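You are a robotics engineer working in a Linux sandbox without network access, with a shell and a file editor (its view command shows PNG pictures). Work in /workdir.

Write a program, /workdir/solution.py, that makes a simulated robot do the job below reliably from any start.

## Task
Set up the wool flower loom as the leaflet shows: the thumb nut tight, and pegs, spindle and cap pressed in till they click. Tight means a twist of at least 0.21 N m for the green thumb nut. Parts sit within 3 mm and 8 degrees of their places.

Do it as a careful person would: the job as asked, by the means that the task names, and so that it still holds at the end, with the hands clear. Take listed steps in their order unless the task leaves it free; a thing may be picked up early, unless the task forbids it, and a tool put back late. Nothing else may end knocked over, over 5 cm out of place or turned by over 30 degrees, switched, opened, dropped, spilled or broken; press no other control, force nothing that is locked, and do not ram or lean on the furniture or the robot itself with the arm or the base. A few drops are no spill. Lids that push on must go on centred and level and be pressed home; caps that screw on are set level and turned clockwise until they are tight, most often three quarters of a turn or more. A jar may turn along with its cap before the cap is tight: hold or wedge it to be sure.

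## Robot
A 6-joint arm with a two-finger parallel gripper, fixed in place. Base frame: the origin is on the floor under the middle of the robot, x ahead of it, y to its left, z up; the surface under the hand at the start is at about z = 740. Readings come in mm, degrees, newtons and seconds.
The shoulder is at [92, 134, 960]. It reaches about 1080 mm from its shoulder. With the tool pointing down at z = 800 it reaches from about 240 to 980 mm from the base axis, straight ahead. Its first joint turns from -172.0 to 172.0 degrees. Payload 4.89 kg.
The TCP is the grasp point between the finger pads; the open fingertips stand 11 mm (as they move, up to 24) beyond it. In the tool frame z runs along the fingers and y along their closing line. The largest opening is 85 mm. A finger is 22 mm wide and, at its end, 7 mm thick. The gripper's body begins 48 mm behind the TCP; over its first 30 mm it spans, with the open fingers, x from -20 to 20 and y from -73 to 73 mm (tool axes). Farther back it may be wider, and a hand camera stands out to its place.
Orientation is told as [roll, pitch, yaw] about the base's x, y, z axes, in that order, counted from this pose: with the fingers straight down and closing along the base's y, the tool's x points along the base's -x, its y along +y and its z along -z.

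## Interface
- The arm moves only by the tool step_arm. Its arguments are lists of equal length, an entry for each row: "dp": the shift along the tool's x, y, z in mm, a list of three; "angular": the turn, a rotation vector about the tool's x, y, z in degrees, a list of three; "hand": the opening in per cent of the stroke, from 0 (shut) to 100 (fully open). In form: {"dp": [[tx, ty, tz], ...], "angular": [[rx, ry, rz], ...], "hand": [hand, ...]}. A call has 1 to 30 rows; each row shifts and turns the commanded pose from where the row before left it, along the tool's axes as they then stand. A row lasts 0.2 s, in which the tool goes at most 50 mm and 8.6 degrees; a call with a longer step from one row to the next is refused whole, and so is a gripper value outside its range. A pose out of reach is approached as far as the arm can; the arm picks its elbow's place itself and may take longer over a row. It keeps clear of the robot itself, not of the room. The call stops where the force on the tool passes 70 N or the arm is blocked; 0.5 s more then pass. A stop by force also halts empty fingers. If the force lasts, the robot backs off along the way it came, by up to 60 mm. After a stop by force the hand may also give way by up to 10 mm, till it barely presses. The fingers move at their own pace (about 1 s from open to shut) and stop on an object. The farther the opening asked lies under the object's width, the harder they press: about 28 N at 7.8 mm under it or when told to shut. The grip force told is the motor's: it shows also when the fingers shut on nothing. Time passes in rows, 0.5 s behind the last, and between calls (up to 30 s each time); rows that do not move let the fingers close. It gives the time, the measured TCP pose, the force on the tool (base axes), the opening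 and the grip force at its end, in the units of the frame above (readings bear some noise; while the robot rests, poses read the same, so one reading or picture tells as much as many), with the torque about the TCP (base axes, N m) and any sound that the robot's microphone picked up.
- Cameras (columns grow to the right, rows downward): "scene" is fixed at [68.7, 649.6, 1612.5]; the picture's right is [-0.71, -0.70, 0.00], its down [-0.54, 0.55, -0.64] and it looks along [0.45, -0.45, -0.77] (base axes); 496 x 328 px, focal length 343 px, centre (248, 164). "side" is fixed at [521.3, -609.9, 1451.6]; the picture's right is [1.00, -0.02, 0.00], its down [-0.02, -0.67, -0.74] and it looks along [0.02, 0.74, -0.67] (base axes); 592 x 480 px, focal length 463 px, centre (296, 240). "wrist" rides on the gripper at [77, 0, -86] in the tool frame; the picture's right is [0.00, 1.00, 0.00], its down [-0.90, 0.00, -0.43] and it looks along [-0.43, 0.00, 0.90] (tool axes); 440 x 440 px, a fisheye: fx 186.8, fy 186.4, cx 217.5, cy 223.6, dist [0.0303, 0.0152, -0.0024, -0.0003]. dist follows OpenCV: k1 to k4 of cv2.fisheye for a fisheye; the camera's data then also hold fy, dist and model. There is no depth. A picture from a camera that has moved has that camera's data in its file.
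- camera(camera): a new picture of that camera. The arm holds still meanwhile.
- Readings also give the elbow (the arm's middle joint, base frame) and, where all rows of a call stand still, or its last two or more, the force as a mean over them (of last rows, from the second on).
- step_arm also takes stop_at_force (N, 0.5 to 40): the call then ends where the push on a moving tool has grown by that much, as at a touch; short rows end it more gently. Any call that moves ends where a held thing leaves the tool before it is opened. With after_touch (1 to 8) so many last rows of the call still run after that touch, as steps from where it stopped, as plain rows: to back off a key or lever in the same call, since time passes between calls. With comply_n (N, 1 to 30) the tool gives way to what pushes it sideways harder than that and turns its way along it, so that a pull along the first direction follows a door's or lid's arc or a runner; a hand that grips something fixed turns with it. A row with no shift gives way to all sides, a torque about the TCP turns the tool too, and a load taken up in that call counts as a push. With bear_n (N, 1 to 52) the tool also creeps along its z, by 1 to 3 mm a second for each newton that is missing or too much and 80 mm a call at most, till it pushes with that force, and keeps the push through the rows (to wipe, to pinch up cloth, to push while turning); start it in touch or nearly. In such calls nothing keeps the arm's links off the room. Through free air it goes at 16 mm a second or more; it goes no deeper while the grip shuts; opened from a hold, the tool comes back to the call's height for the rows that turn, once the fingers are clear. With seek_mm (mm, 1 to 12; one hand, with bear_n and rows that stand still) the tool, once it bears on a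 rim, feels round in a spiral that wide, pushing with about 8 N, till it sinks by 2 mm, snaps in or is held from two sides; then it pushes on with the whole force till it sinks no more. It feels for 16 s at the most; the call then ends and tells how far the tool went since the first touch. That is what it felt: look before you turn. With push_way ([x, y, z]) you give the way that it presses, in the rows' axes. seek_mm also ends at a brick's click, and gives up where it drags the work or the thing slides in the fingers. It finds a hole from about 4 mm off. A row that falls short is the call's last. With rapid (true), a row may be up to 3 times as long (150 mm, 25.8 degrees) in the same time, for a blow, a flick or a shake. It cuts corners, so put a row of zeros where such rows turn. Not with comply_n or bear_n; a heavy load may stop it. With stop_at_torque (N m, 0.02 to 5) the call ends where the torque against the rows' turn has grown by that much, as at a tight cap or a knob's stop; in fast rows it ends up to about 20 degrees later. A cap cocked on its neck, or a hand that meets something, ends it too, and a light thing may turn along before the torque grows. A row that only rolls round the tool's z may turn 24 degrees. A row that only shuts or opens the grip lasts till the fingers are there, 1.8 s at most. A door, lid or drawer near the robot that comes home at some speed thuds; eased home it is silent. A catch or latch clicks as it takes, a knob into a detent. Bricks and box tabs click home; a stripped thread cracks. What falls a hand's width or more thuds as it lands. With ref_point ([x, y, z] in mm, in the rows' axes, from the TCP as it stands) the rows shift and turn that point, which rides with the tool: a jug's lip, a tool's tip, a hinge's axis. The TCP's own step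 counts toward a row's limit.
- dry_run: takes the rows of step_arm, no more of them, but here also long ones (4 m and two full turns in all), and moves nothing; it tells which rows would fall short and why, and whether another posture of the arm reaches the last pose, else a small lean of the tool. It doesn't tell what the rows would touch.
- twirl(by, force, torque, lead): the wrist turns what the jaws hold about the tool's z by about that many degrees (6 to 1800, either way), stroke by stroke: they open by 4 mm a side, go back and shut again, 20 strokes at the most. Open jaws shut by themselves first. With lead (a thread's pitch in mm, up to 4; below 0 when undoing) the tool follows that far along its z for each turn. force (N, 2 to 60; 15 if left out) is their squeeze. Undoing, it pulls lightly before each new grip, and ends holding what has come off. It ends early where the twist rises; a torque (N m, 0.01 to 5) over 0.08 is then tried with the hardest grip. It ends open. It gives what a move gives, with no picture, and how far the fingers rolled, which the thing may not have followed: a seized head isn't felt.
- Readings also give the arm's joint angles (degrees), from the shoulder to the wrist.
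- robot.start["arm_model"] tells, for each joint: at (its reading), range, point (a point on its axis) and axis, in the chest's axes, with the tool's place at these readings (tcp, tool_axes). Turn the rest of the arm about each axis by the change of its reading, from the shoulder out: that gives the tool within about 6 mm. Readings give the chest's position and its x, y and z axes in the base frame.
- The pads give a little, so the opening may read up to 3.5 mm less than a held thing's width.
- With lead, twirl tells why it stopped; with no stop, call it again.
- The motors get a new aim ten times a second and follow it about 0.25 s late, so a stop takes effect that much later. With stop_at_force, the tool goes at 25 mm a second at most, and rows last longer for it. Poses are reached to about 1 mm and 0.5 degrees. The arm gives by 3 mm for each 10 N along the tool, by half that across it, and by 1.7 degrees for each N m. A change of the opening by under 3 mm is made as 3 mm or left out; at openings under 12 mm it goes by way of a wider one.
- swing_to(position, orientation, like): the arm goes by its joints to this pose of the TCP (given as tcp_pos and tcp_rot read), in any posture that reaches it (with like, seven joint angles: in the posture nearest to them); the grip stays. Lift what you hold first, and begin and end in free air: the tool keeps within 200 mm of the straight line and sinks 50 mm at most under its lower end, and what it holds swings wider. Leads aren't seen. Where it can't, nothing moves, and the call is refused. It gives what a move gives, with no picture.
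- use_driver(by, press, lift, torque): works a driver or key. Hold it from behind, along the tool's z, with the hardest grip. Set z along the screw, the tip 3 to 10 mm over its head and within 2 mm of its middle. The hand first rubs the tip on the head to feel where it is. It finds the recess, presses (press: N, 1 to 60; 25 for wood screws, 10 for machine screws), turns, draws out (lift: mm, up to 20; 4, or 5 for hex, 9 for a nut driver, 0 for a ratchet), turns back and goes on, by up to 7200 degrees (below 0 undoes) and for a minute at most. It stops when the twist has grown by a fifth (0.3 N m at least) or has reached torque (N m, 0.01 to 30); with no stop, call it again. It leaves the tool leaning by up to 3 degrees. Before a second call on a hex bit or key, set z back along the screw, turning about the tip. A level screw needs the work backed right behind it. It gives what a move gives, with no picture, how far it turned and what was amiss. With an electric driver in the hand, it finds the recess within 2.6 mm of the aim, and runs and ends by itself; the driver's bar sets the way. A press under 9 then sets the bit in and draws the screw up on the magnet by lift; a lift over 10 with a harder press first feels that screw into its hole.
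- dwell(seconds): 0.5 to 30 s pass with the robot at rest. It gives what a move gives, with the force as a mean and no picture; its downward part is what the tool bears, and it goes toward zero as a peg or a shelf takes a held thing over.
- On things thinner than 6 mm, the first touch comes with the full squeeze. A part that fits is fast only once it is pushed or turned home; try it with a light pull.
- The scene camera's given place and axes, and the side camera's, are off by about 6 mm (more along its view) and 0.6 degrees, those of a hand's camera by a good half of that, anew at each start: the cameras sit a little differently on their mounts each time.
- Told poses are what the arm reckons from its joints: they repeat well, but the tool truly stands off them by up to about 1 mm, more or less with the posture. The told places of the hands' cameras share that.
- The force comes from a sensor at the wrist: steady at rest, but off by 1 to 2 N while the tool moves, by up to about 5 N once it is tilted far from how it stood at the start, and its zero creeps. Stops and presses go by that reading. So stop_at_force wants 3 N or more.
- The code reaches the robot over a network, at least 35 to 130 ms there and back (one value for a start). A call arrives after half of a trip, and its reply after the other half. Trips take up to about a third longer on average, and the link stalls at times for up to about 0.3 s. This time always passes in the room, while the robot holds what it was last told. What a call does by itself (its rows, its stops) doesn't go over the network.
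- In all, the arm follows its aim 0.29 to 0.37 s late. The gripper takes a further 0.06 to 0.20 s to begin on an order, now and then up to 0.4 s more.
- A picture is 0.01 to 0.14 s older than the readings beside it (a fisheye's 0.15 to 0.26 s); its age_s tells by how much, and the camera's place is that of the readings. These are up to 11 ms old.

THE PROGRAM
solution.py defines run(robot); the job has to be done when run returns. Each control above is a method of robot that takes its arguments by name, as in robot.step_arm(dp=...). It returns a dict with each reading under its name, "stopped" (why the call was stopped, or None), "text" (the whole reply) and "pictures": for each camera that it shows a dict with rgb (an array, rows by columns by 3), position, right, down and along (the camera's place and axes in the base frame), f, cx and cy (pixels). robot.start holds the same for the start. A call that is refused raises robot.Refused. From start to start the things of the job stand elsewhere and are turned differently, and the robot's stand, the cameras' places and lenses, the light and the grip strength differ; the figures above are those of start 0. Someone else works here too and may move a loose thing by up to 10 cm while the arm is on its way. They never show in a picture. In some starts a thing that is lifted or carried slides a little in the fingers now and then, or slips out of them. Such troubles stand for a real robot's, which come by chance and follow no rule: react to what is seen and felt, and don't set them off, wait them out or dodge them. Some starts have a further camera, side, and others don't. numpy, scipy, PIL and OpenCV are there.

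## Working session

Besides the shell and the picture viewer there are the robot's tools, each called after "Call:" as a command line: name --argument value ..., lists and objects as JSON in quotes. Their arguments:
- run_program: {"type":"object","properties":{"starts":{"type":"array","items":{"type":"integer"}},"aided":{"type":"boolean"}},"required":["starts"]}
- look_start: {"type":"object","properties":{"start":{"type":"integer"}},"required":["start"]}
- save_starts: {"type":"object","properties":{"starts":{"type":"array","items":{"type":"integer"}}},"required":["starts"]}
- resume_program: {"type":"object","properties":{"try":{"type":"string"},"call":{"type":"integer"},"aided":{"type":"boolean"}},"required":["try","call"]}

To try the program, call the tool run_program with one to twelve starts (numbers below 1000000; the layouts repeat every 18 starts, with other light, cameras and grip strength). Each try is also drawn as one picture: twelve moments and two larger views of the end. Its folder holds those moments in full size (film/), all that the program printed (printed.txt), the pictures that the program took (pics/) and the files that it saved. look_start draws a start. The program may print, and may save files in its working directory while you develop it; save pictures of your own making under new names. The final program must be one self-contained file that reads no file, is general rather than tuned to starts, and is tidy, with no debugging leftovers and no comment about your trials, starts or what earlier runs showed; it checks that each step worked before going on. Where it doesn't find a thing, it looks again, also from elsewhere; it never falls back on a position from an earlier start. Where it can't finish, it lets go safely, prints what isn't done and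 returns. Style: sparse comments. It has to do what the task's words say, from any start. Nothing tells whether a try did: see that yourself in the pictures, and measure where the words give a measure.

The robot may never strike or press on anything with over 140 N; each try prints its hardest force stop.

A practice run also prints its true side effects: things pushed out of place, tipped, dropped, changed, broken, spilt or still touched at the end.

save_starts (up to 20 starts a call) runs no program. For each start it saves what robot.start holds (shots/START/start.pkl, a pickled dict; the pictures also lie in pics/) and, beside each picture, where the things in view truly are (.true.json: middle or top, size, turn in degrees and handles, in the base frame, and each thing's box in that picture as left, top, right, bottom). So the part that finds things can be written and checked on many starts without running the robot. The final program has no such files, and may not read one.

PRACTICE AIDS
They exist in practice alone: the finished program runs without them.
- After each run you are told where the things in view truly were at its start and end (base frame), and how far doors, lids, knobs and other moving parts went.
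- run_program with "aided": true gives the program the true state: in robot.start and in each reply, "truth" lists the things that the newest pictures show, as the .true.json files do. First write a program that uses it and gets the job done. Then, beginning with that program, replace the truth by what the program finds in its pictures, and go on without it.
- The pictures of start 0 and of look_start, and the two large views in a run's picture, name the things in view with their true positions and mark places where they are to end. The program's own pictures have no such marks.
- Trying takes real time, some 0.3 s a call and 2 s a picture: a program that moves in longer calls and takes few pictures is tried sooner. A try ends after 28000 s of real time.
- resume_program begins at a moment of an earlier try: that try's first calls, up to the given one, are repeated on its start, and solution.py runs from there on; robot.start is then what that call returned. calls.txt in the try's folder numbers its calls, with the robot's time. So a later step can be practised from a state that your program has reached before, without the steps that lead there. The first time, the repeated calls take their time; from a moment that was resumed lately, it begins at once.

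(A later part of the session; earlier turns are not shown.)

Call:
run_program --starts '[237,238,239,240,241,242,243,244,245,246,247,248]'

```text
start 237: the program ran to its end; ended at 1348 s after 543 calls; force stops 0; side effects: none; picture: runs/056_start237/film.png
truly, at the start (base frame, mm): white petal disc middle [680.0, 561.0, 755.0], turned -173.0 degrees; orange wool bobbin middle [655.0, 738.0, 770.0], turned -140.0 degrees; blue yarn guide middle [637.0, -10.0, 782.0], turned -90.0 degrees; green thumb nut middle [456.0, 657.0, 748.0], turned -123.0 degrees; orange loom peg middle [621.0, -178.0, 747.0], turned 122.0 degrees; orange loom peg middle [465.0, 358.0, 747.0], turned -147.0 degrees; orange loom peg middle [662.0, -60.0, 747.0], turned -54.0 degrees; orange loom peg middle [714.0, -2.0, 747.0], turned 40.0 degrees; yellow loom peg middle [460.0, 154.0, 747.0], turned 105.0 degrees; yellow loom peg middle [482.0, 8.0, 747.0], turned 43.0 degrees; yellow loom peg middle [698.0, 294.0, 747.0], turned -17.0 degrees; yellow loom peg middle [700.0, -81.0, 747.0], turned 57.0 degrees; wooden spindle middle [469.0, 272.0, 750.0], turned 89.0 degrees; red spindle cap middle [418.0, -65.0, 750.0], turned 95.0 degrees; peg block middle [595.0, 32.0, 750.0], turned -90.0 degrees; leaflet middle [925.0, 287.0, 873.0], turned -82.0 degrees
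truly, at the end (base frame, mm): white petal disc middle [605.0, 355.0, 777.0], turned -90.0 degrees; orange wool bobbin middle [630.0, 195.0, 797.0], turned -172.0 degrees; blue yarn guide middle [560.0, 245.0, 782.0], turned -90.0 degrees; green thumb nut middle [605.0, 355.0, 800.0], turned -170.0 degrees; orange loom peg middle [547.0, 355.0, 793.0], turned 164.0 degrees; orange loom peg middle [663.0, 355.0, 793.0], turned 113.0 degrees; orange loom peg middle [605.0, 413.0, 793.0], turned 63.0 degrees; orange loom peg middle [605.0, 297.0, 793.0], turned -59.0 degrees; yellow loom peg middle [572.0, 388.0, 785.0], turned 106.0 degrees; yellow loom peg middle [572.0, 321.0, 785.0], turned -80.0 degrees; yellow loom peg middle [639.0, 322.0, 785.0], turned 11.0 degrees; yellow loom peg middle [638.0, 388.0, 785.0], turned 65.0 degrees; wooden spindle middle [630.0, 195.0, 794.0], turned 118.0 degrees; red spindle cap middle [630.0, 195.0, 839.0], turned 120.0 degrees; peg block middle [595.0, 32.0, 750.0], turned -90.0 degrees; leaflet middle [925.0, 287.0, 873.0], turned -82.0 degrees
Setback: the arm was stopped on its way: stopped in row 27: the held thing left the tool; the commanded pose is now the measured one.
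Setback: the cap has been moved.
The loom is set up.

start 238: the program ran to its end; ended at 1192 s after 487 calls; force stops 0; side effects: none; picture: runs/056_start238/film.png
truly, at the start (base frame, mm): white petal disc middle [614.0, 579.0, 755.0], turned 3.0 degrees; orange wool bobbin middle [840.0, 542.0, 770.0], turned -59.0 degrees; blue yarn guide middle [737.0, -10.0, 782.0], turned -90.0 degrees; green thumb nut middle [845.0, 459.0, 748.0], turned -49.0 degrees; orange loom peg middle [641.0, 143.0, 747.0], turned 180.0 degrees; orange loom peg middle [580.0, 132.0, 747.0], turned -148.0 degrees; orange loom peg middle [620.0, -111.0, 747.0], turned 139.0 degrees; orange loom peg middle [801.0, 223.0, 747.0], turned 9.0 degrees; yellow loom peg middle [784.0, -97.0, 747.0], turned 140.0 degrees; yellow loom peg middle [585.0, 46.0, 747.0], turned 179.0 degrees; yellow loom peg middle [581.0, 327.0, 747.0], turned 69.0 degrees; yellow loom peg middle [810.0, 57.0, 747.0], turned -103.0 degrees; wooden spindle middle [557.0, 222.0, 750.0], turned -101.0 degrees; red spindle cap middle [701.0, -226.0, 750.0], turned -38.0 degrees
truly, at the end (base frame, mm): white petal disc middle [705.0, 355.0, 777.0], turned -90.0 degrees; orange wool bobbin middle [730.0, 195.0, 797.0], turned -78.0 degrees; blue yarn guide middle [660.0, 245.0, 782.0], turned -90.0 degrees; green thumb nut middle [705.0, 355.0, 800.0], turned -10.0 degrees; orange loom peg middle [705.0, 297.0, 793.0], turned 11.0 degrees; orange loom peg middle [763.0, 355.0, 793.0], turned -174.0 degrees; orange loom peg middle [647.0, 356.0, 793.0], turned 145.0 degrees; orange loom peg middle [706.0, 413.0, 793.0], turned 89.0 degrees; yellow loom peg middle [739.0,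 388.0, 785.0], turned 105.0 degrees; yellow loom peg middle [672.0, 322.0, 785.0], turned -98.0 degrees; yellow loom peg middle [738.0, 322.0, 785.0], turned -52.0 degrees; yellow loom peg middle [672.0, 389.0, 785.0], turned 103.0 degrees; wooden spindle middle [730.0, 195.0, 794.0], turned -63.0 degrees; red spindle cap middle [730.0, 195.0, 839.0], turned -20.0 degrees; peg block middle [695.0, 32.0, 750.0], turned -90.0 degrees; leaflet middle [1019.0, 229.0, 873.0], turned -78.0 degrees
The loom is set up.

start 239: the program ran to its end; ended at 1275 s after 507 calls; force stops 0; side effects: none; picture: runs/056_start239/film.png
truly, at the start (base frame, mm): white petal disc middle [802.0, 575.0, 755.0], turned 59.0 degrees; orange wool bobbin middle [506.0, 691.0, 770.0], turned 73.0 degrees; blue yarn guide middle [687.0, -60.0, 782.0], turned -90.0 degrees; green thumb nut middle [489.0, 415.0, 748.0], turned 140.0 degrees; orange loom peg middle [749.0, 276.0, 747.0], turned 92.0 degrees; orange loom peg middle [567.0, -114.0, 747.0], turned -16.0 degrees; orange loom peg middle [773.0, 138.0, 747.0], turned 112.0 degrees; orange loom peg middle [697.0, -117.0, 747.0], turned -72.0 degrees; yellow loom peg middle [716.0, 9.0, 747.0], turned -167.0 degrees; yellow loom peg middle [558.0, -71.0, 747.0], turned 153.0 degrees; yellow loom peg middle [582.0, -238.0, 747.0], turned 172.0 degrees; yellow loom peg middle [770.0, 15.0, 747.0], turned -51.0 degrees; wooden spindle middle [538.0, 134.0, 750.0], turned 118.0 degrees; red spindle cap middle [684.0, -166.0, 750.0], turned -167.0 degrees; peg block middle [645.0, -18.0, 750.0], turned -90.0 degrees
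truly, at the end (base frame, mm): white petal disc middle [655.0, 305.0, 777.0], turned -89.0 degrees; orange wool bobbin middle [679.0, 145.0, 797.0], turned 37.0 degrees; blue yarn guide middle [610.0, 195.0, 782.0], turned -90.0 degrees; green thumb nut middle [655.0, 305.0, 800.0], turned 108.0 degrees; orange loom peg middle [655.0, 247.0, 793.0], turned -56.0 degrees; orange loom peg middle [597.0, 305.0, 793.0], turned -178.0 degrees; orange loom peg middle [713.0, 306.0, 793.0], turned -30.0 degrees; orange loom peg middle [654.0, 363.0, 793.0], turned 62.0 degrees; yellow loom peg middle [688.0, 339.0, 785.0], turned 65.0 degrees; yellow loom peg middle [621.0, 338.0, 785.0], turned 98.0 degrees; yellow loom peg middle [622.0, 272.0, 785.0], turned -102.0 degrees; yellow loom peg middle [688.0, 272.0, 785.0], turned -72.0 degrees; wooden spindle middle [680.0, 145.0, 794.0], turned 19.0 degrees; red spindle cap middle [680.0, 145.0, 839.0], turned 118.0 degrees; peg block middle [645.0, -18.0, 750.0], turned -90.0 degrees; leaflet middle [951.0, 243.0, 873.0], turned -91.0 degrees
Setback: the nut has been moved.
The loom is set up.

start 240: the program ran to its end; ended at 1284 s after 504 calls; force stops 0; side effects: none; picture: runs/056_start240/film.png
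truly, at the start (base frame, mm): white petal disc middle [578.0, 511.0, 755.0], turned 147.0 degrees; orange wool bobbin middle [841.0, 582.0, 770.0], turned -45.0 degrees; blue yarn guide middle [687.0, -60.0, 782.0], turned -90.0 degrees; green thumb nut middle [866.0, 653.0, 748.0], turned 150.0 degrees; orange loom peg middle [780.0, 279.0, 747.0], turned -130.0 degrees; orange loom peg middle [719.0, -26.0, 747.0], turned -102.0 degrees; orange loom peg middle [633.0, -223.0, 747.0], turned -135.0 degrees; orange loom peg middle [647.0, -124.0, 747.0], turned 55.0 degrees; yellow loom peg middle [567.0, 188.0, 747.0], turned 14.0 degrees; yellow loom peg middle [558.0, 135.0, 747.0], turned -137.0 degrees; yellow loom peg middle [742.0, -136.0, 747.0], turned -33.0 degrees; yellow loom peg middle [543.0, -11.0, 747.0], turned -98.0 degrees; wooden spindle middle [801.0, 111.0, 750.0], turned -96.0 degrees; red spindle cap middle [770.0, -62.0, 750.0], turned -72.0 degrees; peg block middle [645.0, -18.0, 750.0], turned -90.0 degrees
truly, at the end (base frame, mm): white petal disc middle [655.0, 305.0, 777.0], turned -90.0 degrees; orange wool bobbin middle [680.0, 145.0, 797.0], turned -67.0 degrees; blue yarn guide middle [610.0, 195.0, 782.0], turned -90.0 degrees; green thumb nut middle [655.0, 305.0, 800.0], turned 122.0 degrees; orange loom peg middle [597.0, 305.0, 793.0], turned 164.0 degrees; orange loom peg middle [655.0, 247.0, 793.0], turned -54.0 degrees; orange loom peg middle [713.0, 305.0, 793.0], turned -38.0 degrees; orange loom peg middle [655.0, 363.0, 793.0], turned 86.0 degrees; yellow loom peg middle [622.0, 339.0, 785.0], turned 82.0 degrees; yellow loom peg middle [688.0, 338.0, 785.0], turned 42.0 degrees; yellow loom peg middle [688.0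, 272.0, 785.0], turned 15.0 degrees; yellow loom peg middle [622.0, 272.0, 785.0], turned -102.0 degrees; wooden spindle middle [680.0, 145.0, 794.0], turned 1.0 degrees; red spindle cap middle [680.0, 145.0, 839.0], turned -155.0 degrees; peg block middle [645.0, -18.0, 750.0], turned -90.0 degrees; leaflet middle [980.0, 269.0, 873.0], turned -86.0 degrees
The loom is set up.

start 241: the program ran to its end; ended at 1153 s after 449 calls; force stops 0; side effects: none; picture: runs/056_start241/film.png
truly, at the start (base frame, mm): white petal disc middle [705.0, 631.0, 755.0], turned 157.0 degrees; orange wool bobbin middle [465.0, 809.0, 770.0], turned 31.0 degrees; blue yarn guide middle [586.0, 1.0, 782.0], turned -121.0 degrees; green thumb nut middle [397.0, 614.0, 748.0], turned -165.0 degrees; orange loom peg middle [544.0, 291.0, 747.0], turned 85.0 degrees; orange loom peg middle [533.0, 378.0, 747.0], turned 89.0 degrees; orange loom peg middle [798.0, 123.0, 747.0], turned 122.0 degrees; orange loom peg middle [788.0, 16.0, 747.0], turned -84.0 degrees; yellow loom peg middle [759.0, -9.0, 747.0], turned 57.0 degrees; yellow loom peg middle [698.0, 193.0, 747.0], turned 61.0 degrees; yellow loom peg middle [546.0, 352.0, 747.0], turned 168.0 degrees; yellow loom peg middle [558.0, -118.0, 747.0], turned -116.0 degrees; wooden spindle middle [774.0, 427.0, 750.0], turned -108.0 degrees; red spindle cap middle [825.0, -122.0, 750.0], turned 120.0 degrees; peg block middle [571.0, 59.0, 750.0], turned -121.0 degrees
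truly, at the end (base frame, mm): white petal disc middle [655.0, 405.0, 777.0], turned -90.0 degrees; orange wool bobbin middle [679.0, 245.0, 797.0], turned -10.0 degrees; blue yarn guide middle [610.0, 295.0, 782.0], turned -90.0 degrees; green thumb nut middle [655.0, 405.0, 800.0], turned 154.0 degrees; orange loom peg middle [655.0, 347.0, 793.0], turned -69.0 degrees; orange loom peg middle [713.0, 405.0, 793.0], turned -22.0 degrees; orange loom peg middle [597.0, 406.0, 793.0], turned 164.0 degrees; orange loom peg middle [655.0, 463.0, 793.0], turned 91.0 degrees; yellow loom peg middle [688.0, 439.0, 785.0], turned 91.0 degrees; yellow loom peg middle [688.0, 372.0, 785.0], turned -16.0 degrees; yellow loom peg middle [622.0, 372.0, 785.0], turned 143.0 degrees; yellow loom peg middle [622.0, 439.0, 785.0], turned 86.0 degrees; wooden spindle middle [680.0, 245.0, 794.0], turned 4.0 degrees; red spindle cap middle [680.0, 245.0, 839.0], turned 128.0 degrees; peg block middle [571.0, 59.0, 750.0], turned -121.0 degrees; leaflet middle [965.0, 393.0, 873.0], turned -83.0 degrees
The loom is set up.

start 242: the program ran to its end; ended at 1250 s after 498 calls; force stops 0; side effects: none; picture: runs/056_start242/film.png
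truly, at the start (base frame, mm): white petal disc middle [470.0, 353.0, 755.0], turned 64.0 degrees; orange wool bobbin middle [654.0, 373.0, 770.0], turned 58.0 degrees; blue yarn guide middle [712.0, -131.0, 782.0], turned -86.0 degrees; green thumb nut middle [739.0, 435.0, 748.0], turned 142.0 degrees; orange loom peg middle [785.0, -98.0, 747.0], turned -14.0 degrees; orange loom peg middle [540.0, -33.0, 747.0], turned -42.0 degrees; orange loom peg middle [536.0, -241.0, 747.0], turned 139.0 degrees; orange loom peg middle [756.0, 153.0, 747.0], turned 153.0 degrees; yellow loom peg middle [582.0, -226.0, 747.0], turned -67.0 degrees; yellow loom peg middle [525.0, -140.0, 747.0], turned -54.0 degrees; yellow loom peg middle [533.0, 167.0, 747.0], turned -168.0 degrees; yellow loom peg middle [805.0, -29.0, 747.0], turned -1.0 degrees; wooden spindle middle [784.0, 67.0, 750.0], turned -87.0 degrees; red spindle cap middle [672.0, -330.0, 750.0], turned -105.0 degrees; peg block middle [667.0, -93.0, 750.0], turned -86.0 degrees
truly, at the end (base frame, mm): white petal disc middle [655.0, 255.0, 777.0], turned -90.0 degrees; orange wool bobbin middle [680.0, 95.0, 797.0], turned 33.0 degrees; blue yarn guide middle [610.0, 145.0, 782.0], turned -90.0 degrees; green thumb nut middle [655.0, 255.0, 800.0], turned 121.0 degrees; orange loom peg middle [655.0, 197.0, 793.0], turned -71.0 degrees; orange loom peg middle [597.0, 256.0, 793.0], turned -151.0 degrees; orange loom peg middle [713.0, 255.0, 793.0], turned -49.0 degrees; orange loom peg middle [655.0, 314.0, 793.0], turned 59.0 degrees; yellow loom peg middle [622.0, 289.0, 785.0], turned 158.0 degrees; yellow loom peg middle [621.0, 222.0, 785.0], turned -108.0 degrees; yellow loom peg middle [688.0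, 222.0, 785.0], turned -20.0 degrees; yellow loom peg middle [688.0, 288.0, 785.0], turned -15.0 degrees; wooden spindle middle [680.0, 95.0, 794.0], turned 35.0 degrees; red spindle cap middle [680.0, 95.0, 839.0], turned -81.0 degrees; peg block middle [667.0, -93.0, 750.0], turned -86.0 degrees; leaflet middle [968.0, 228.0, 873.0], turned -97.0 degrees
The loom is set up.

start 243: the program ran to its end; ended at 1211 s after 493 calls; force stops 0; side effects: none; picture: runs/056_start243/film.png
truly, at the start (base frame, mm): white petal disc middle [481.0, 584.0, 755.0], turned 146.0 degrees; orange wool bobbin middle [682.0, 696.0, 770.0], turned -145.0 degrees; blue yarn guide middle [637.0, -10.0, 782.0], turned -90.0 degrees; green thumb nut middle [590.0, 781.0, 748.0], turned -165.0 degrees; orange loom peg middle [599.0, -122.0, 747.0], turned -150.0 degrees; orange loom peg middle [466.0, 224.0, 747.0], turned 66.0 degrees; orange loom peg middle [483.0, 100.0, 747.0], turned -21.0 degrees; orange loom peg middle [514.0, 169.0, 747.0], turned 4.0 degrees; yellow loom peg middle [721.0, 8.0, 747.0], turned -100.0 degrees; yellow loom peg middle [696.0, -69.0, 747.0], turned -28.0 degrees; yellow loom peg middle [679.0, 40.0, 747.0], turned -10.0 degrees; yellow loom peg middle [675.0, -126.0, 747.0], turned -140.0 degrees; wooden spindle middle [461.0, -54.0, 750.0], turned -78.0 degrees; red spindle cap middle [515.0, -129.0, 750.0], turned -167.0 degrees
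truly, at the end (base frame, mm): white petal disc middle [605.0, 355.0, 777.0], turned -90.0 degrees; orange wool bobbin middle [629.0, 195.0, 797.0], turned -173.0 degrees; blue yarn guide middle [560.0, 245.0, 782.0], turned -90.0 degrees; green thumb nut middle [605.0, 355.0, 800.0], turned 146.0 degrees; orange loom peg middle [605.0, 297.0, 793.0], turned -94.0 degrees; orange loom peg middle [605.0, 413.0, 793.0], turned 62.0 degrees; orange loom peg middle [663.0, 355.0, 793.0], turned -64.0 degrees; orange loom peg middle [547.0, 355.0, 793.0], turned 144.0 degrees; yellow loom peg middle [572.0, 389.0, 785.0], turned 101.0 degrees; yellow loom peg middle [638.0, 388.0, 785.0], turned 64.0 degrees; yellow loom peg middle [572.0, 322.0, 785.0], turned -58.0 degrees; yellow loom peg middle [638.0, 322.0, 785.0], turned -52.0 degrees; wooden spindle middle [630.0, 195.0, 794.0], turned 69.0 degrees; red spindle cap middle [630.0, 195.0, 839.0], turned -135.0 degrees; peg block middle [595.0, 32.0, 750.0], turned -90.0 degrees; leaflet middle [896.0, 313.0, 873.0], turned -100.0 degrees
Setback: the orange has been moved.
The loom is set up.

start 244: the program ran to its end; ended at 1253 s after 491 calls; force stops 0; side effects: none; picture: runs/056_start244/film.png
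truly, at the start (base frame, mm): white petal disc middle [869.0, 472.0, 755.0], turned 160.0 degrees; orange wool bobbin middle [677.0, 468.0, 770.0], turned -134.0 degrees; blue yarn guide middle [779.0, -74.0, 782.0], turned -88.0 degrees; green thumb nut middle [787.0, 735.0, 748.0], turned 137.0 degrees; orange loom peg middle [661.0, -159.0, 747.0], turned -25.0 degrees; orange loom peg middle [608.0, 197.0, 747.0], turned -154.0 degrees; orange loom peg middle [729.0, 62.0, 747.0], turned -100.0 degrees; orange loom peg middle [825.0, 40.0, 747.0], turned 33.0 degrees; yellow loom peg middle [660.0, 4.0, 747.0], turned 144.0 degrees; yellow loom peg middle [642.0, 255.0, 747.0], turned 89.0 degrees; yellow loom peg middle [788.0, -197.0, 747.0], turned -166.0 degrees; yellow loom peg middle [857.0, -53.0, 747.0], turned 99.0 degrees; wooden spindle middle [566.0, 97.0, 750.0], turned -81.0 degrees; red spindle cap middle [750.0, -174.0, 750.0], turned 1.0 degrees; peg block middle [735.0, -33.0, 750.0], turned -88.0 degrees
truly, at the end (base frame, mm): white petal disc middle [755.0, 305.0, 777.0], turned -90.0 degrees; orange wool bobbin middle [780.0, 145.0, 797.0], turned -159.0 degrees; blue yarn guide middle [710.0, 195.0, 782.0], turned -90.0 degrees; green thumb nut middle [755.0, 305.0, 800.0], turned 100.0 degrees; orange loom peg middle [697.0, 305.0, 793.0], turned 165.0 degrees; orange loom peg middle [813.0, 306.0, 793.0], turned -71.0 degrees; orange loom peg middle [756.0, 247.0, 793.0], turned -59.0 degrees; orange loom peg middle [755.0, 363.0, 793.0], turned 112.0 degrees; yellow loom peg middle [722.0, 338.0, 785.0], turned 110.0 degrees; yellow loom peg middle [722.0, 272.0, 785.0], turned -101.0 degrees; yellow loom peg middle [788.0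, 339.0, 785.0], turned 66.0 degrees; yellow loom peg middle [789.0, 272.0, 785.0], turned -64.0 degrees; wooden spindle middle [780.0, 145.0, 794.0], turned -60.0 degrees; red spindle cap middle [780.0, 145.0, 839.0], turned 14.0 degrees; peg block middle [735.0, -33.0, 750.0], turned -88.0 degrees; leaflet middle [1054.0, 139.0, 873.0], turned -102.0 degrees
The loom is set up.

start 245: the program ran to its end; ended at 1245 s after 502 calls; force stops 0; side effects: none; picture: runs/056_start245/film.png
truly, at the start (base frame, mm): white petal disc middle [480.0, 514.0, 755.0], turned -29.0 degrees; orange wool bobbin middle [737.0, 763.0, 770.0], turned 80.0 degrees; blue yarn guide middle [687.0, 40.0, 782.0], turned -90.0 degrees; green thumb nut middle [590.0, 670.0, 748.0], turned 121.0 degrees; orange loom peg middle [604.0, 181.0, 747.0], turned -21.0 degrees; orange loom peg middle [669.0, 186.0, 747.0], turned 97.0 degrees; orange loom peg middle [759.0, 223.0, 747.0], turned 2.0 degrees; orange loom peg middle [578.0, -125.0, 747.0], turned 127.0 degrees; yellow loom peg middle [756.0, 113.0, 747.0], turned -52.0 degrees; yellow loom peg middle [664.0, -86.0, 747.0], turned 148.0 degrees; yellow loom peg middle [698.0, -16.0, 747.0], turned -73.0 degrees; yellow loom peg middle [515.0, 334.0, 747.0], turned -96.0 degrees; wooden spindle middle [754.0, 358.0, 750.0], turned -170.0 degrees; red spindle cap middle [833.0, -66.0, 750.0], turned -104.0 degrees
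truly, at the end (base frame, mm): white petal disc middle [655.0, 405.0, 777.0], turned -91.0 degrees; orange wool bobbin middle [679.0, 245.0, 797.0], turned 54.0 degrees; blue yarn guide middle [610.0, 295.0, 782.0], turned -90.0 degrees; green thumb nut middle [655.0, 405.0, 800.0], turned 82.0 degrees; orange loom peg middle [655.0, 347.0, 793.0], turned -104.0 degrees; orange loom peg middle [597.0, 406.0, 793.0], turned -130.0 degrees; orange loom peg middle [713.0, 405.0, 793.0], turned -55.0 degrees; orange loom peg middle [656.0, 463.0, 793.0], turned 109.0 degrees; yellow loom peg middle [621.0, 372.0, 785.0], turned -124.0 degrees; yellow loom peg middle [689.0, 438.0, 785.0], turned 113.0 degrees; yellow loom peg middle [688.0, 372.0, 785.0], turned -48.0 degrees; yellow loom peg middle [622.0, 439.0, 785.0], turned 101.0 degrees; wooden spindle middle [680.0, 245.0, 794.0], turned 5.0 degrees; red spindle cap middle [680.0, 245.0, 839.0], turned -99.0 degrees; peg block middle [645.0, 82.0, 750.0], turned -90.0 degrees; leaflet middle [955.0, 325.0, 873.0], turned -77.0 degrees
The loom is set up.

start 246: the program ran to its end; ended at 1278 s after 498 calls; force stops 0; side effects: none; picture: runs/056_start246/film.png
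truly, at the start (base frame, mm): white petal disc middle [475.0, 488.0, 755.0], turned -114.0 degrees; orange wool bobbin middle [611.0, 676.0, 770.0], turned 144.0 degrees; blue yarn guide middle [689.0, -37.0, 782.0], turned -92.0 degrees; green thumb nut middle [680.0, 546.0, 748.0], turned -141.0 degrees; orange loom peg middle [524.0, 39.0, 747.0], turned 86.0 degrees; orange loom peg middle [572.0, -73.0, 747.0], turned 92.0 degrees; orange loom peg middle [551.0, 170.0, 747.0], turned -143.0 degrees; orange loom peg middle [728.0, -5.0, 747.0], turned 173.0 degrees; yellow loom peg middle [507.0, 233.0, 747.0], turned -53.0 degrees; yellow loom peg middle [592.0, -180.0, 747.0], turned -167.0 degrees; yellow loom peg middle [589.0, -253.0, 747.0], turned -165.0 degrees; yellow loom peg middle [721.0, -167.0, 747.0], turned -138.0 degrees; wooden spindle middle [640.0, -145.0, 750.0], turned -127.0 degrees; red spindle cap middle [663.0, -242.0, 750.0], turned 75.0 degrees; peg block middle [648.0, 6.0, 750.0], turned -92.0 degrees
truly, at the end (base frame, mm): white petal disc middle [655.0, 305.0, 777.0], turned -90.0 degrees; orange wool bobbin middle [680.0, 145.0, 797.0], turned 109.0 degrees; blue yarn guide middle [610.0, 195.0, 782.0], turned -90.0 degrees; green thumb nut middle [655.0, 305.0, 800.0], turned -165.0 degrees; orange loom peg middle [713.0, 305.0, 793.0], turned -30.0 degrees; orange loom peg middle [597.0, 305.0, 793.0], turned 150.0 degrees; orange loom peg middle [655.0, 247.0, 793.0], turned -80.0 degrees; orange loom peg middle [655.0, 363.0, 793.0], turned 130.0 degrees; yellow loom peg middle [622.0, 271.0, 785.0], turned -57.0 degrees; yellow loom peg middle [688.0, 338.0, 785.0], turned 65.0 degrees; yellow loom peg middle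 [622.0, 338.0, 785.0], turned 61.0 degrees; yellow loom peg middle [688.0, 271.0, 785.0], turned -19.0 degrees; wooden spindle middle [680.0, 145.0, 794.0], turned 1.0 degrees; red spindle cap middle [680.0, 145.0, 839.0], turned 108.0 degrees; peg block middle [648.0, 6.0, 750.0], turned -92.0 degrees; leaflet middle [971.0, 175.0, 873.0], turned -85.0 degrees
Setback: the arm was stopped on its way: stopped in row 8: the held thing left the tool; the commanded pose is now the measured one.
The loom is set up.

start 247: the program ran to its end; ended at 1325 s after 515 calls; force stops 0; side effects: none; picture: runs/056_start247/film.png
truly, at the start (base frame, mm): white petal disc middle [558.0, 399.0, 755.0], turned 116.0 degrees; orange wool bobbin middle [713.0, 299.0, 770.0], turned -136.0 degrees; blue yarn guide middle [637.0, -160.0, 782.0], turned -90.0 degrees; green thumb nut middle [802.0, 593.0, 748.0], turned 166.0 degrees; orange loom peg middle [742.0, -141.0, 747.0], turned 77.0 degrees; orange loom peg middle [480.0, 204.0, 747.0], turned 145.0 degrees; orange loom peg middle [556.0, -16.0, 747.0], turned -100.0 degrees; orange loom peg middle [747.0, -66.0, 747.0], turned -4.0 degrees; yellow loom peg middle [528.0, -281.0, 747.0], turned -28.0 degrees; yellow loom peg middle [509.0, 134.0, 747.0], turned -124.0 degrees; yellow loom peg middle [470.0, 88.0, 747.0], turned 160.0 degrees; yellow loom peg middle [477.0, -135.0, 747.0], turned -71.0 degrees; wooden spindle middle [749.0, 76.0, 750.0], turned 4.0 degrees; red spindle cap middle [630.0, -276.0, 750.0], turned -1.0 degrees; peg block middle [595.0, -118.0, 750.0], turned -90.0 degrees
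truly, at the end (base frame, mm): white petal disc middle [605.0, 205.0, 777.0], turned -90.0 degrees; orange wool bobbin middle [630.0, 45.0, 797.0], turned -151.0 degrees; blue yarn guide middle [560.0, 95.0, 782.0], turned -90.0 degrees; green thumb nut middle [605.0, 205.0, 800.0], turned 140.0 degrees; orange loom peg middle [547.0, 205.0, 793.0], turned 158.0 degrees; orange loom peg middle [605.0, 147.0, 793.0], turned 170.0 degrees; orange loom peg middle [663.0, 205.0, 793.0], turned 6.0 degrees; orange loom peg middle [605.0, 263.0, 793.0], turned 75.0 degrees; yellow loom peg middle [572.0, 239.0, 785.0], turned 82.0 degrees; yellow loom peg middle [638.0, 239.0, 785.0], turned 8.0 degrees; yellow loom peg middle [638.0, 172.0, 785.0], turned -83.0 degrees; yellow loom peg middle [572.0, 172.0, 785.0], turned -103.0 degrees; wooden spindle middle [630.0, 45.0, 794.0], turned 13.0 degrees; red spindle cap middle [630.0, 45.0, 839.0], turned 21.0 degrees; peg block middle [595.0, -118.0, 750.0], turned -90.0 degrees; leaflet middle [932.0, 109.0, 873.0], turned -102.0 degrees
Setback: the arm was stopped on its way: stopped in row 5: the held thing left the tool; the commanded pose is now the measured one.
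The loom is set up.

start 248: the program ran to its end; ended at 1229 s after 480 calls; force stops 0; side effects: none; picture: runs/056_start248/film.png
truly, at the start (base frame, mm): white petal disc middle [439.0, 475.0, 755.0], turned -151.0 degrees; orange wool bobbin middle [666.0, 684.0, 770.0], turned 89.0 degrees; blue yarn guide middle [724.0, 23.0, 782.0], turned -81.0 degrees; green thumb nut middle [657.0, 754.0, 748.0], turned -25.0 degrees; orange loom peg middle [776.0, 346.0, 747.0], turned 55.0 degrees; orange loom peg middle [678.0, -172.0, 747.0], turned 172.0 degrees; orange loom peg middle [512.0, -38.0, 747.0], turned 175.0 degrees; orange loom peg middle [530.0, 44.0, 747.0], turned -150.0 degrees; yellow loom peg middle [772.0, 261.0, 747.0], turned 49.0 degrees; yellow loom peg middle [754.0, 63.0, 747.0], turned 69.0 degrees; yellow loom peg middle [685.0, -93.0, 747.0], turned 14.0 degrees; yellow loom peg middle [589.0, 101.0, 747.0], turned -32.0 degrees; wooden spindle middle [518.0, 272.0, 750.0], turned -121.0 degrees; red spindle cap middle [789.0, -138.0, 750.0], turned 152.0 degrees
truly, at the end (base frame, mm): white petal disc middle [655.0, 355.0, 777.0], turned -90.0 degrees; orange wool bobbin middle [680.0, 194.0, 797.0], turned 60.0 degrees; blue yarn guide middle [610.0, 245.0, 782.0], turned -90.0 degrees; green thumb nut middle [655.0, 355.0, 800.0], turned -98.0 degrees; orange loom peg middle [656.0, 413.0, 793.0], turned 76.0 degrees; orange loom peg middle [655.0, 297.0, 793.0], turned -71.0 degrees; orange loom peg middle [597.0, 355.0, 793.0], turned 140.0 degrees; orange loom peg middle [713.0, 355.0, 793.0], turned -32.0 degrees; yellow loom peg middle [622.0, 388.0, 785.0], turned 104.0 degrees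; yellow loom peg middle [689.0, 388.0, 785.0], turned 123.0 degrees; yellow loom peg middle [689.0, 322.0, 785.0], turned -64.0 degrees; yellow loom peg middle [622.0, 322.0, 785.0], turned -80.0 degrees; wooden spindle middle [680.0, 195.0, 794.0], turned 51.0 degrees; red spindle cap middle [680.0, 195.0, 839.0], turned 73.0 degrees; peg block middle [676.0, 57.0, 750.0], turned -81.0 degrees; leaflet middle [951.0, 209.0, 873.0], turned -81.0 degrees
The loom is set up.
```

```bash
cd /workdir; cmp solution.py runs/056_start248/solution.py && cmp solution.py runs/055_start225/solution.py && echo same; grep -n -E "open\(|pickle|truth|import |print\(|TODO|log\(" solution.py; grep -n -i -E "start [0-9]|trial|debug|earlier run" solution.py; grep -c "left the tool" runs/05[56]_*/printed.txt | grep -v ":0"; grep -l "has been moved" runs/05[56]_*/printed.txt; grep -L "The loom is set up" runs/05[56]_*/printed.txt
```

```text
same
2:from functools import lru_cache, partial
3:from itertools import product
5:import cv2
6:import numpy as np
7:from scipy import ndimage
8:from scipy.optimize import least_squares
9:from scipy.spatial.transform import Rotation
252:        logs = np.log(blur(self.rgb, 0.6) + 6)
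816:            self.labels[self.footprint(part.shape(), 0)] = LABEL[part.kind]
822:        self.labels[self.footprint(part.shape(), 3)] = 0
855:            small[self.footprint(part.shape(), 3.5)] = 0
859:    def footprint(pieces, margin):
912:        self.top = self.footprint([patch.points[green]], 0) | (False if self.top is None else self.top)
927:                allowed = ~self.footprint(self.leaflet_pieces() + (self.boards() if kind == 'bobbin' else []), 1)
930:                    allowed &= ~self.footprint(self.big['disc'].shape(), 1)
1631:                print('Setback: %s.' % why)
1985:            print('Setback: %s.' % fault)
1995:            print('Stopped because %s. Not done: %s.' % (fault, ', '.join(name for name, _ in steps[number:])))
1999:        print('The loom is set up.')
runs/055_start232/printed.txt:1
runs/055_start236/printed.txt:1
runs/056_start237/printed.txt:1
runs/056_start246/printed.txt:1
runs/056_start247/printed.txt:1
runs/055_start231/printed.txt
runs/056_start237/printed.txt
runs/056_start239/printed.txt
runs/056_start243/printed.txt
```

View /workdir/runs/056_start247/film.png

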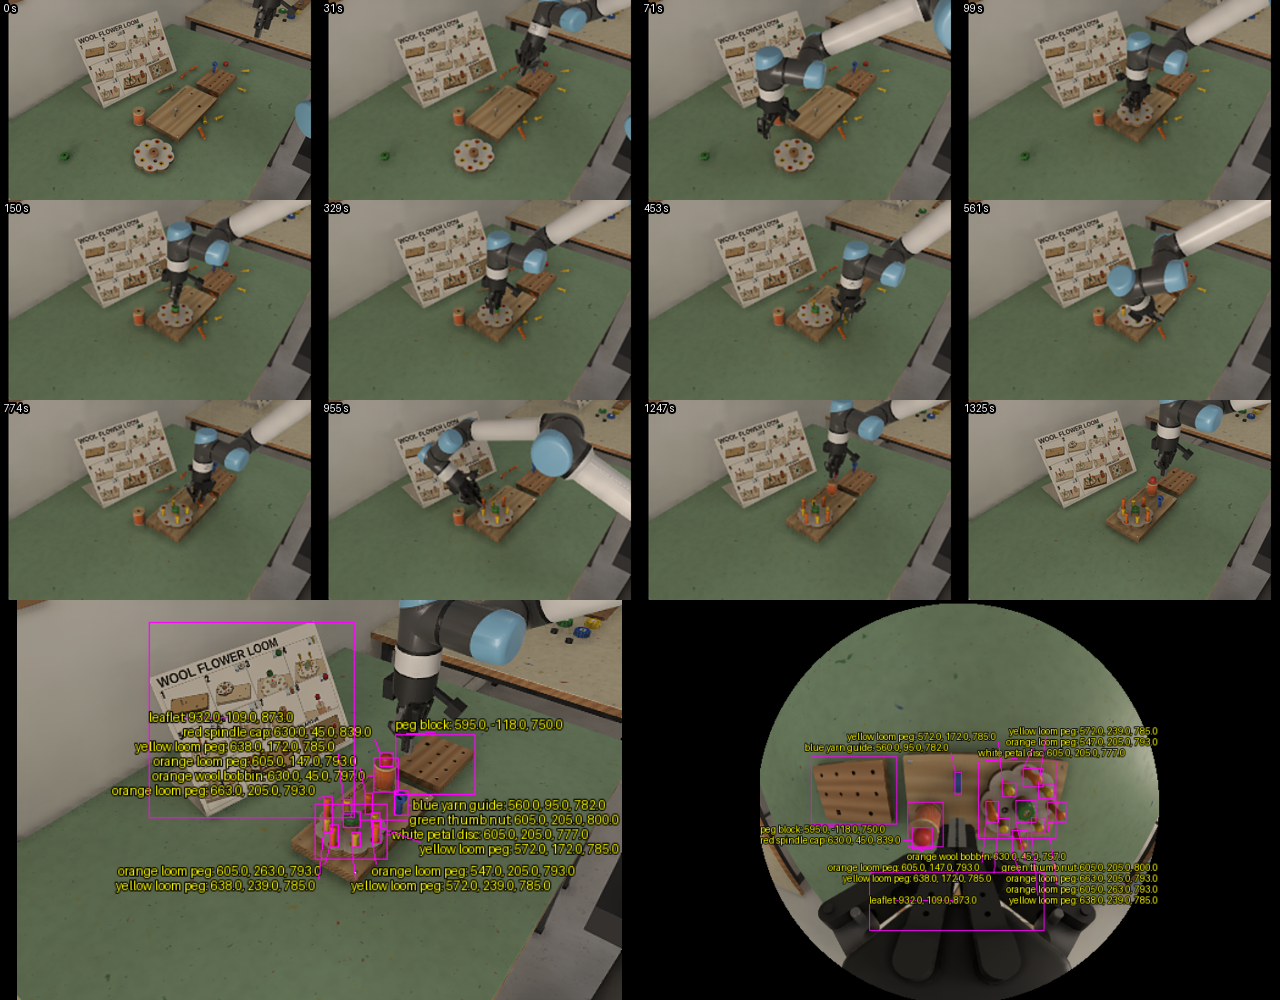

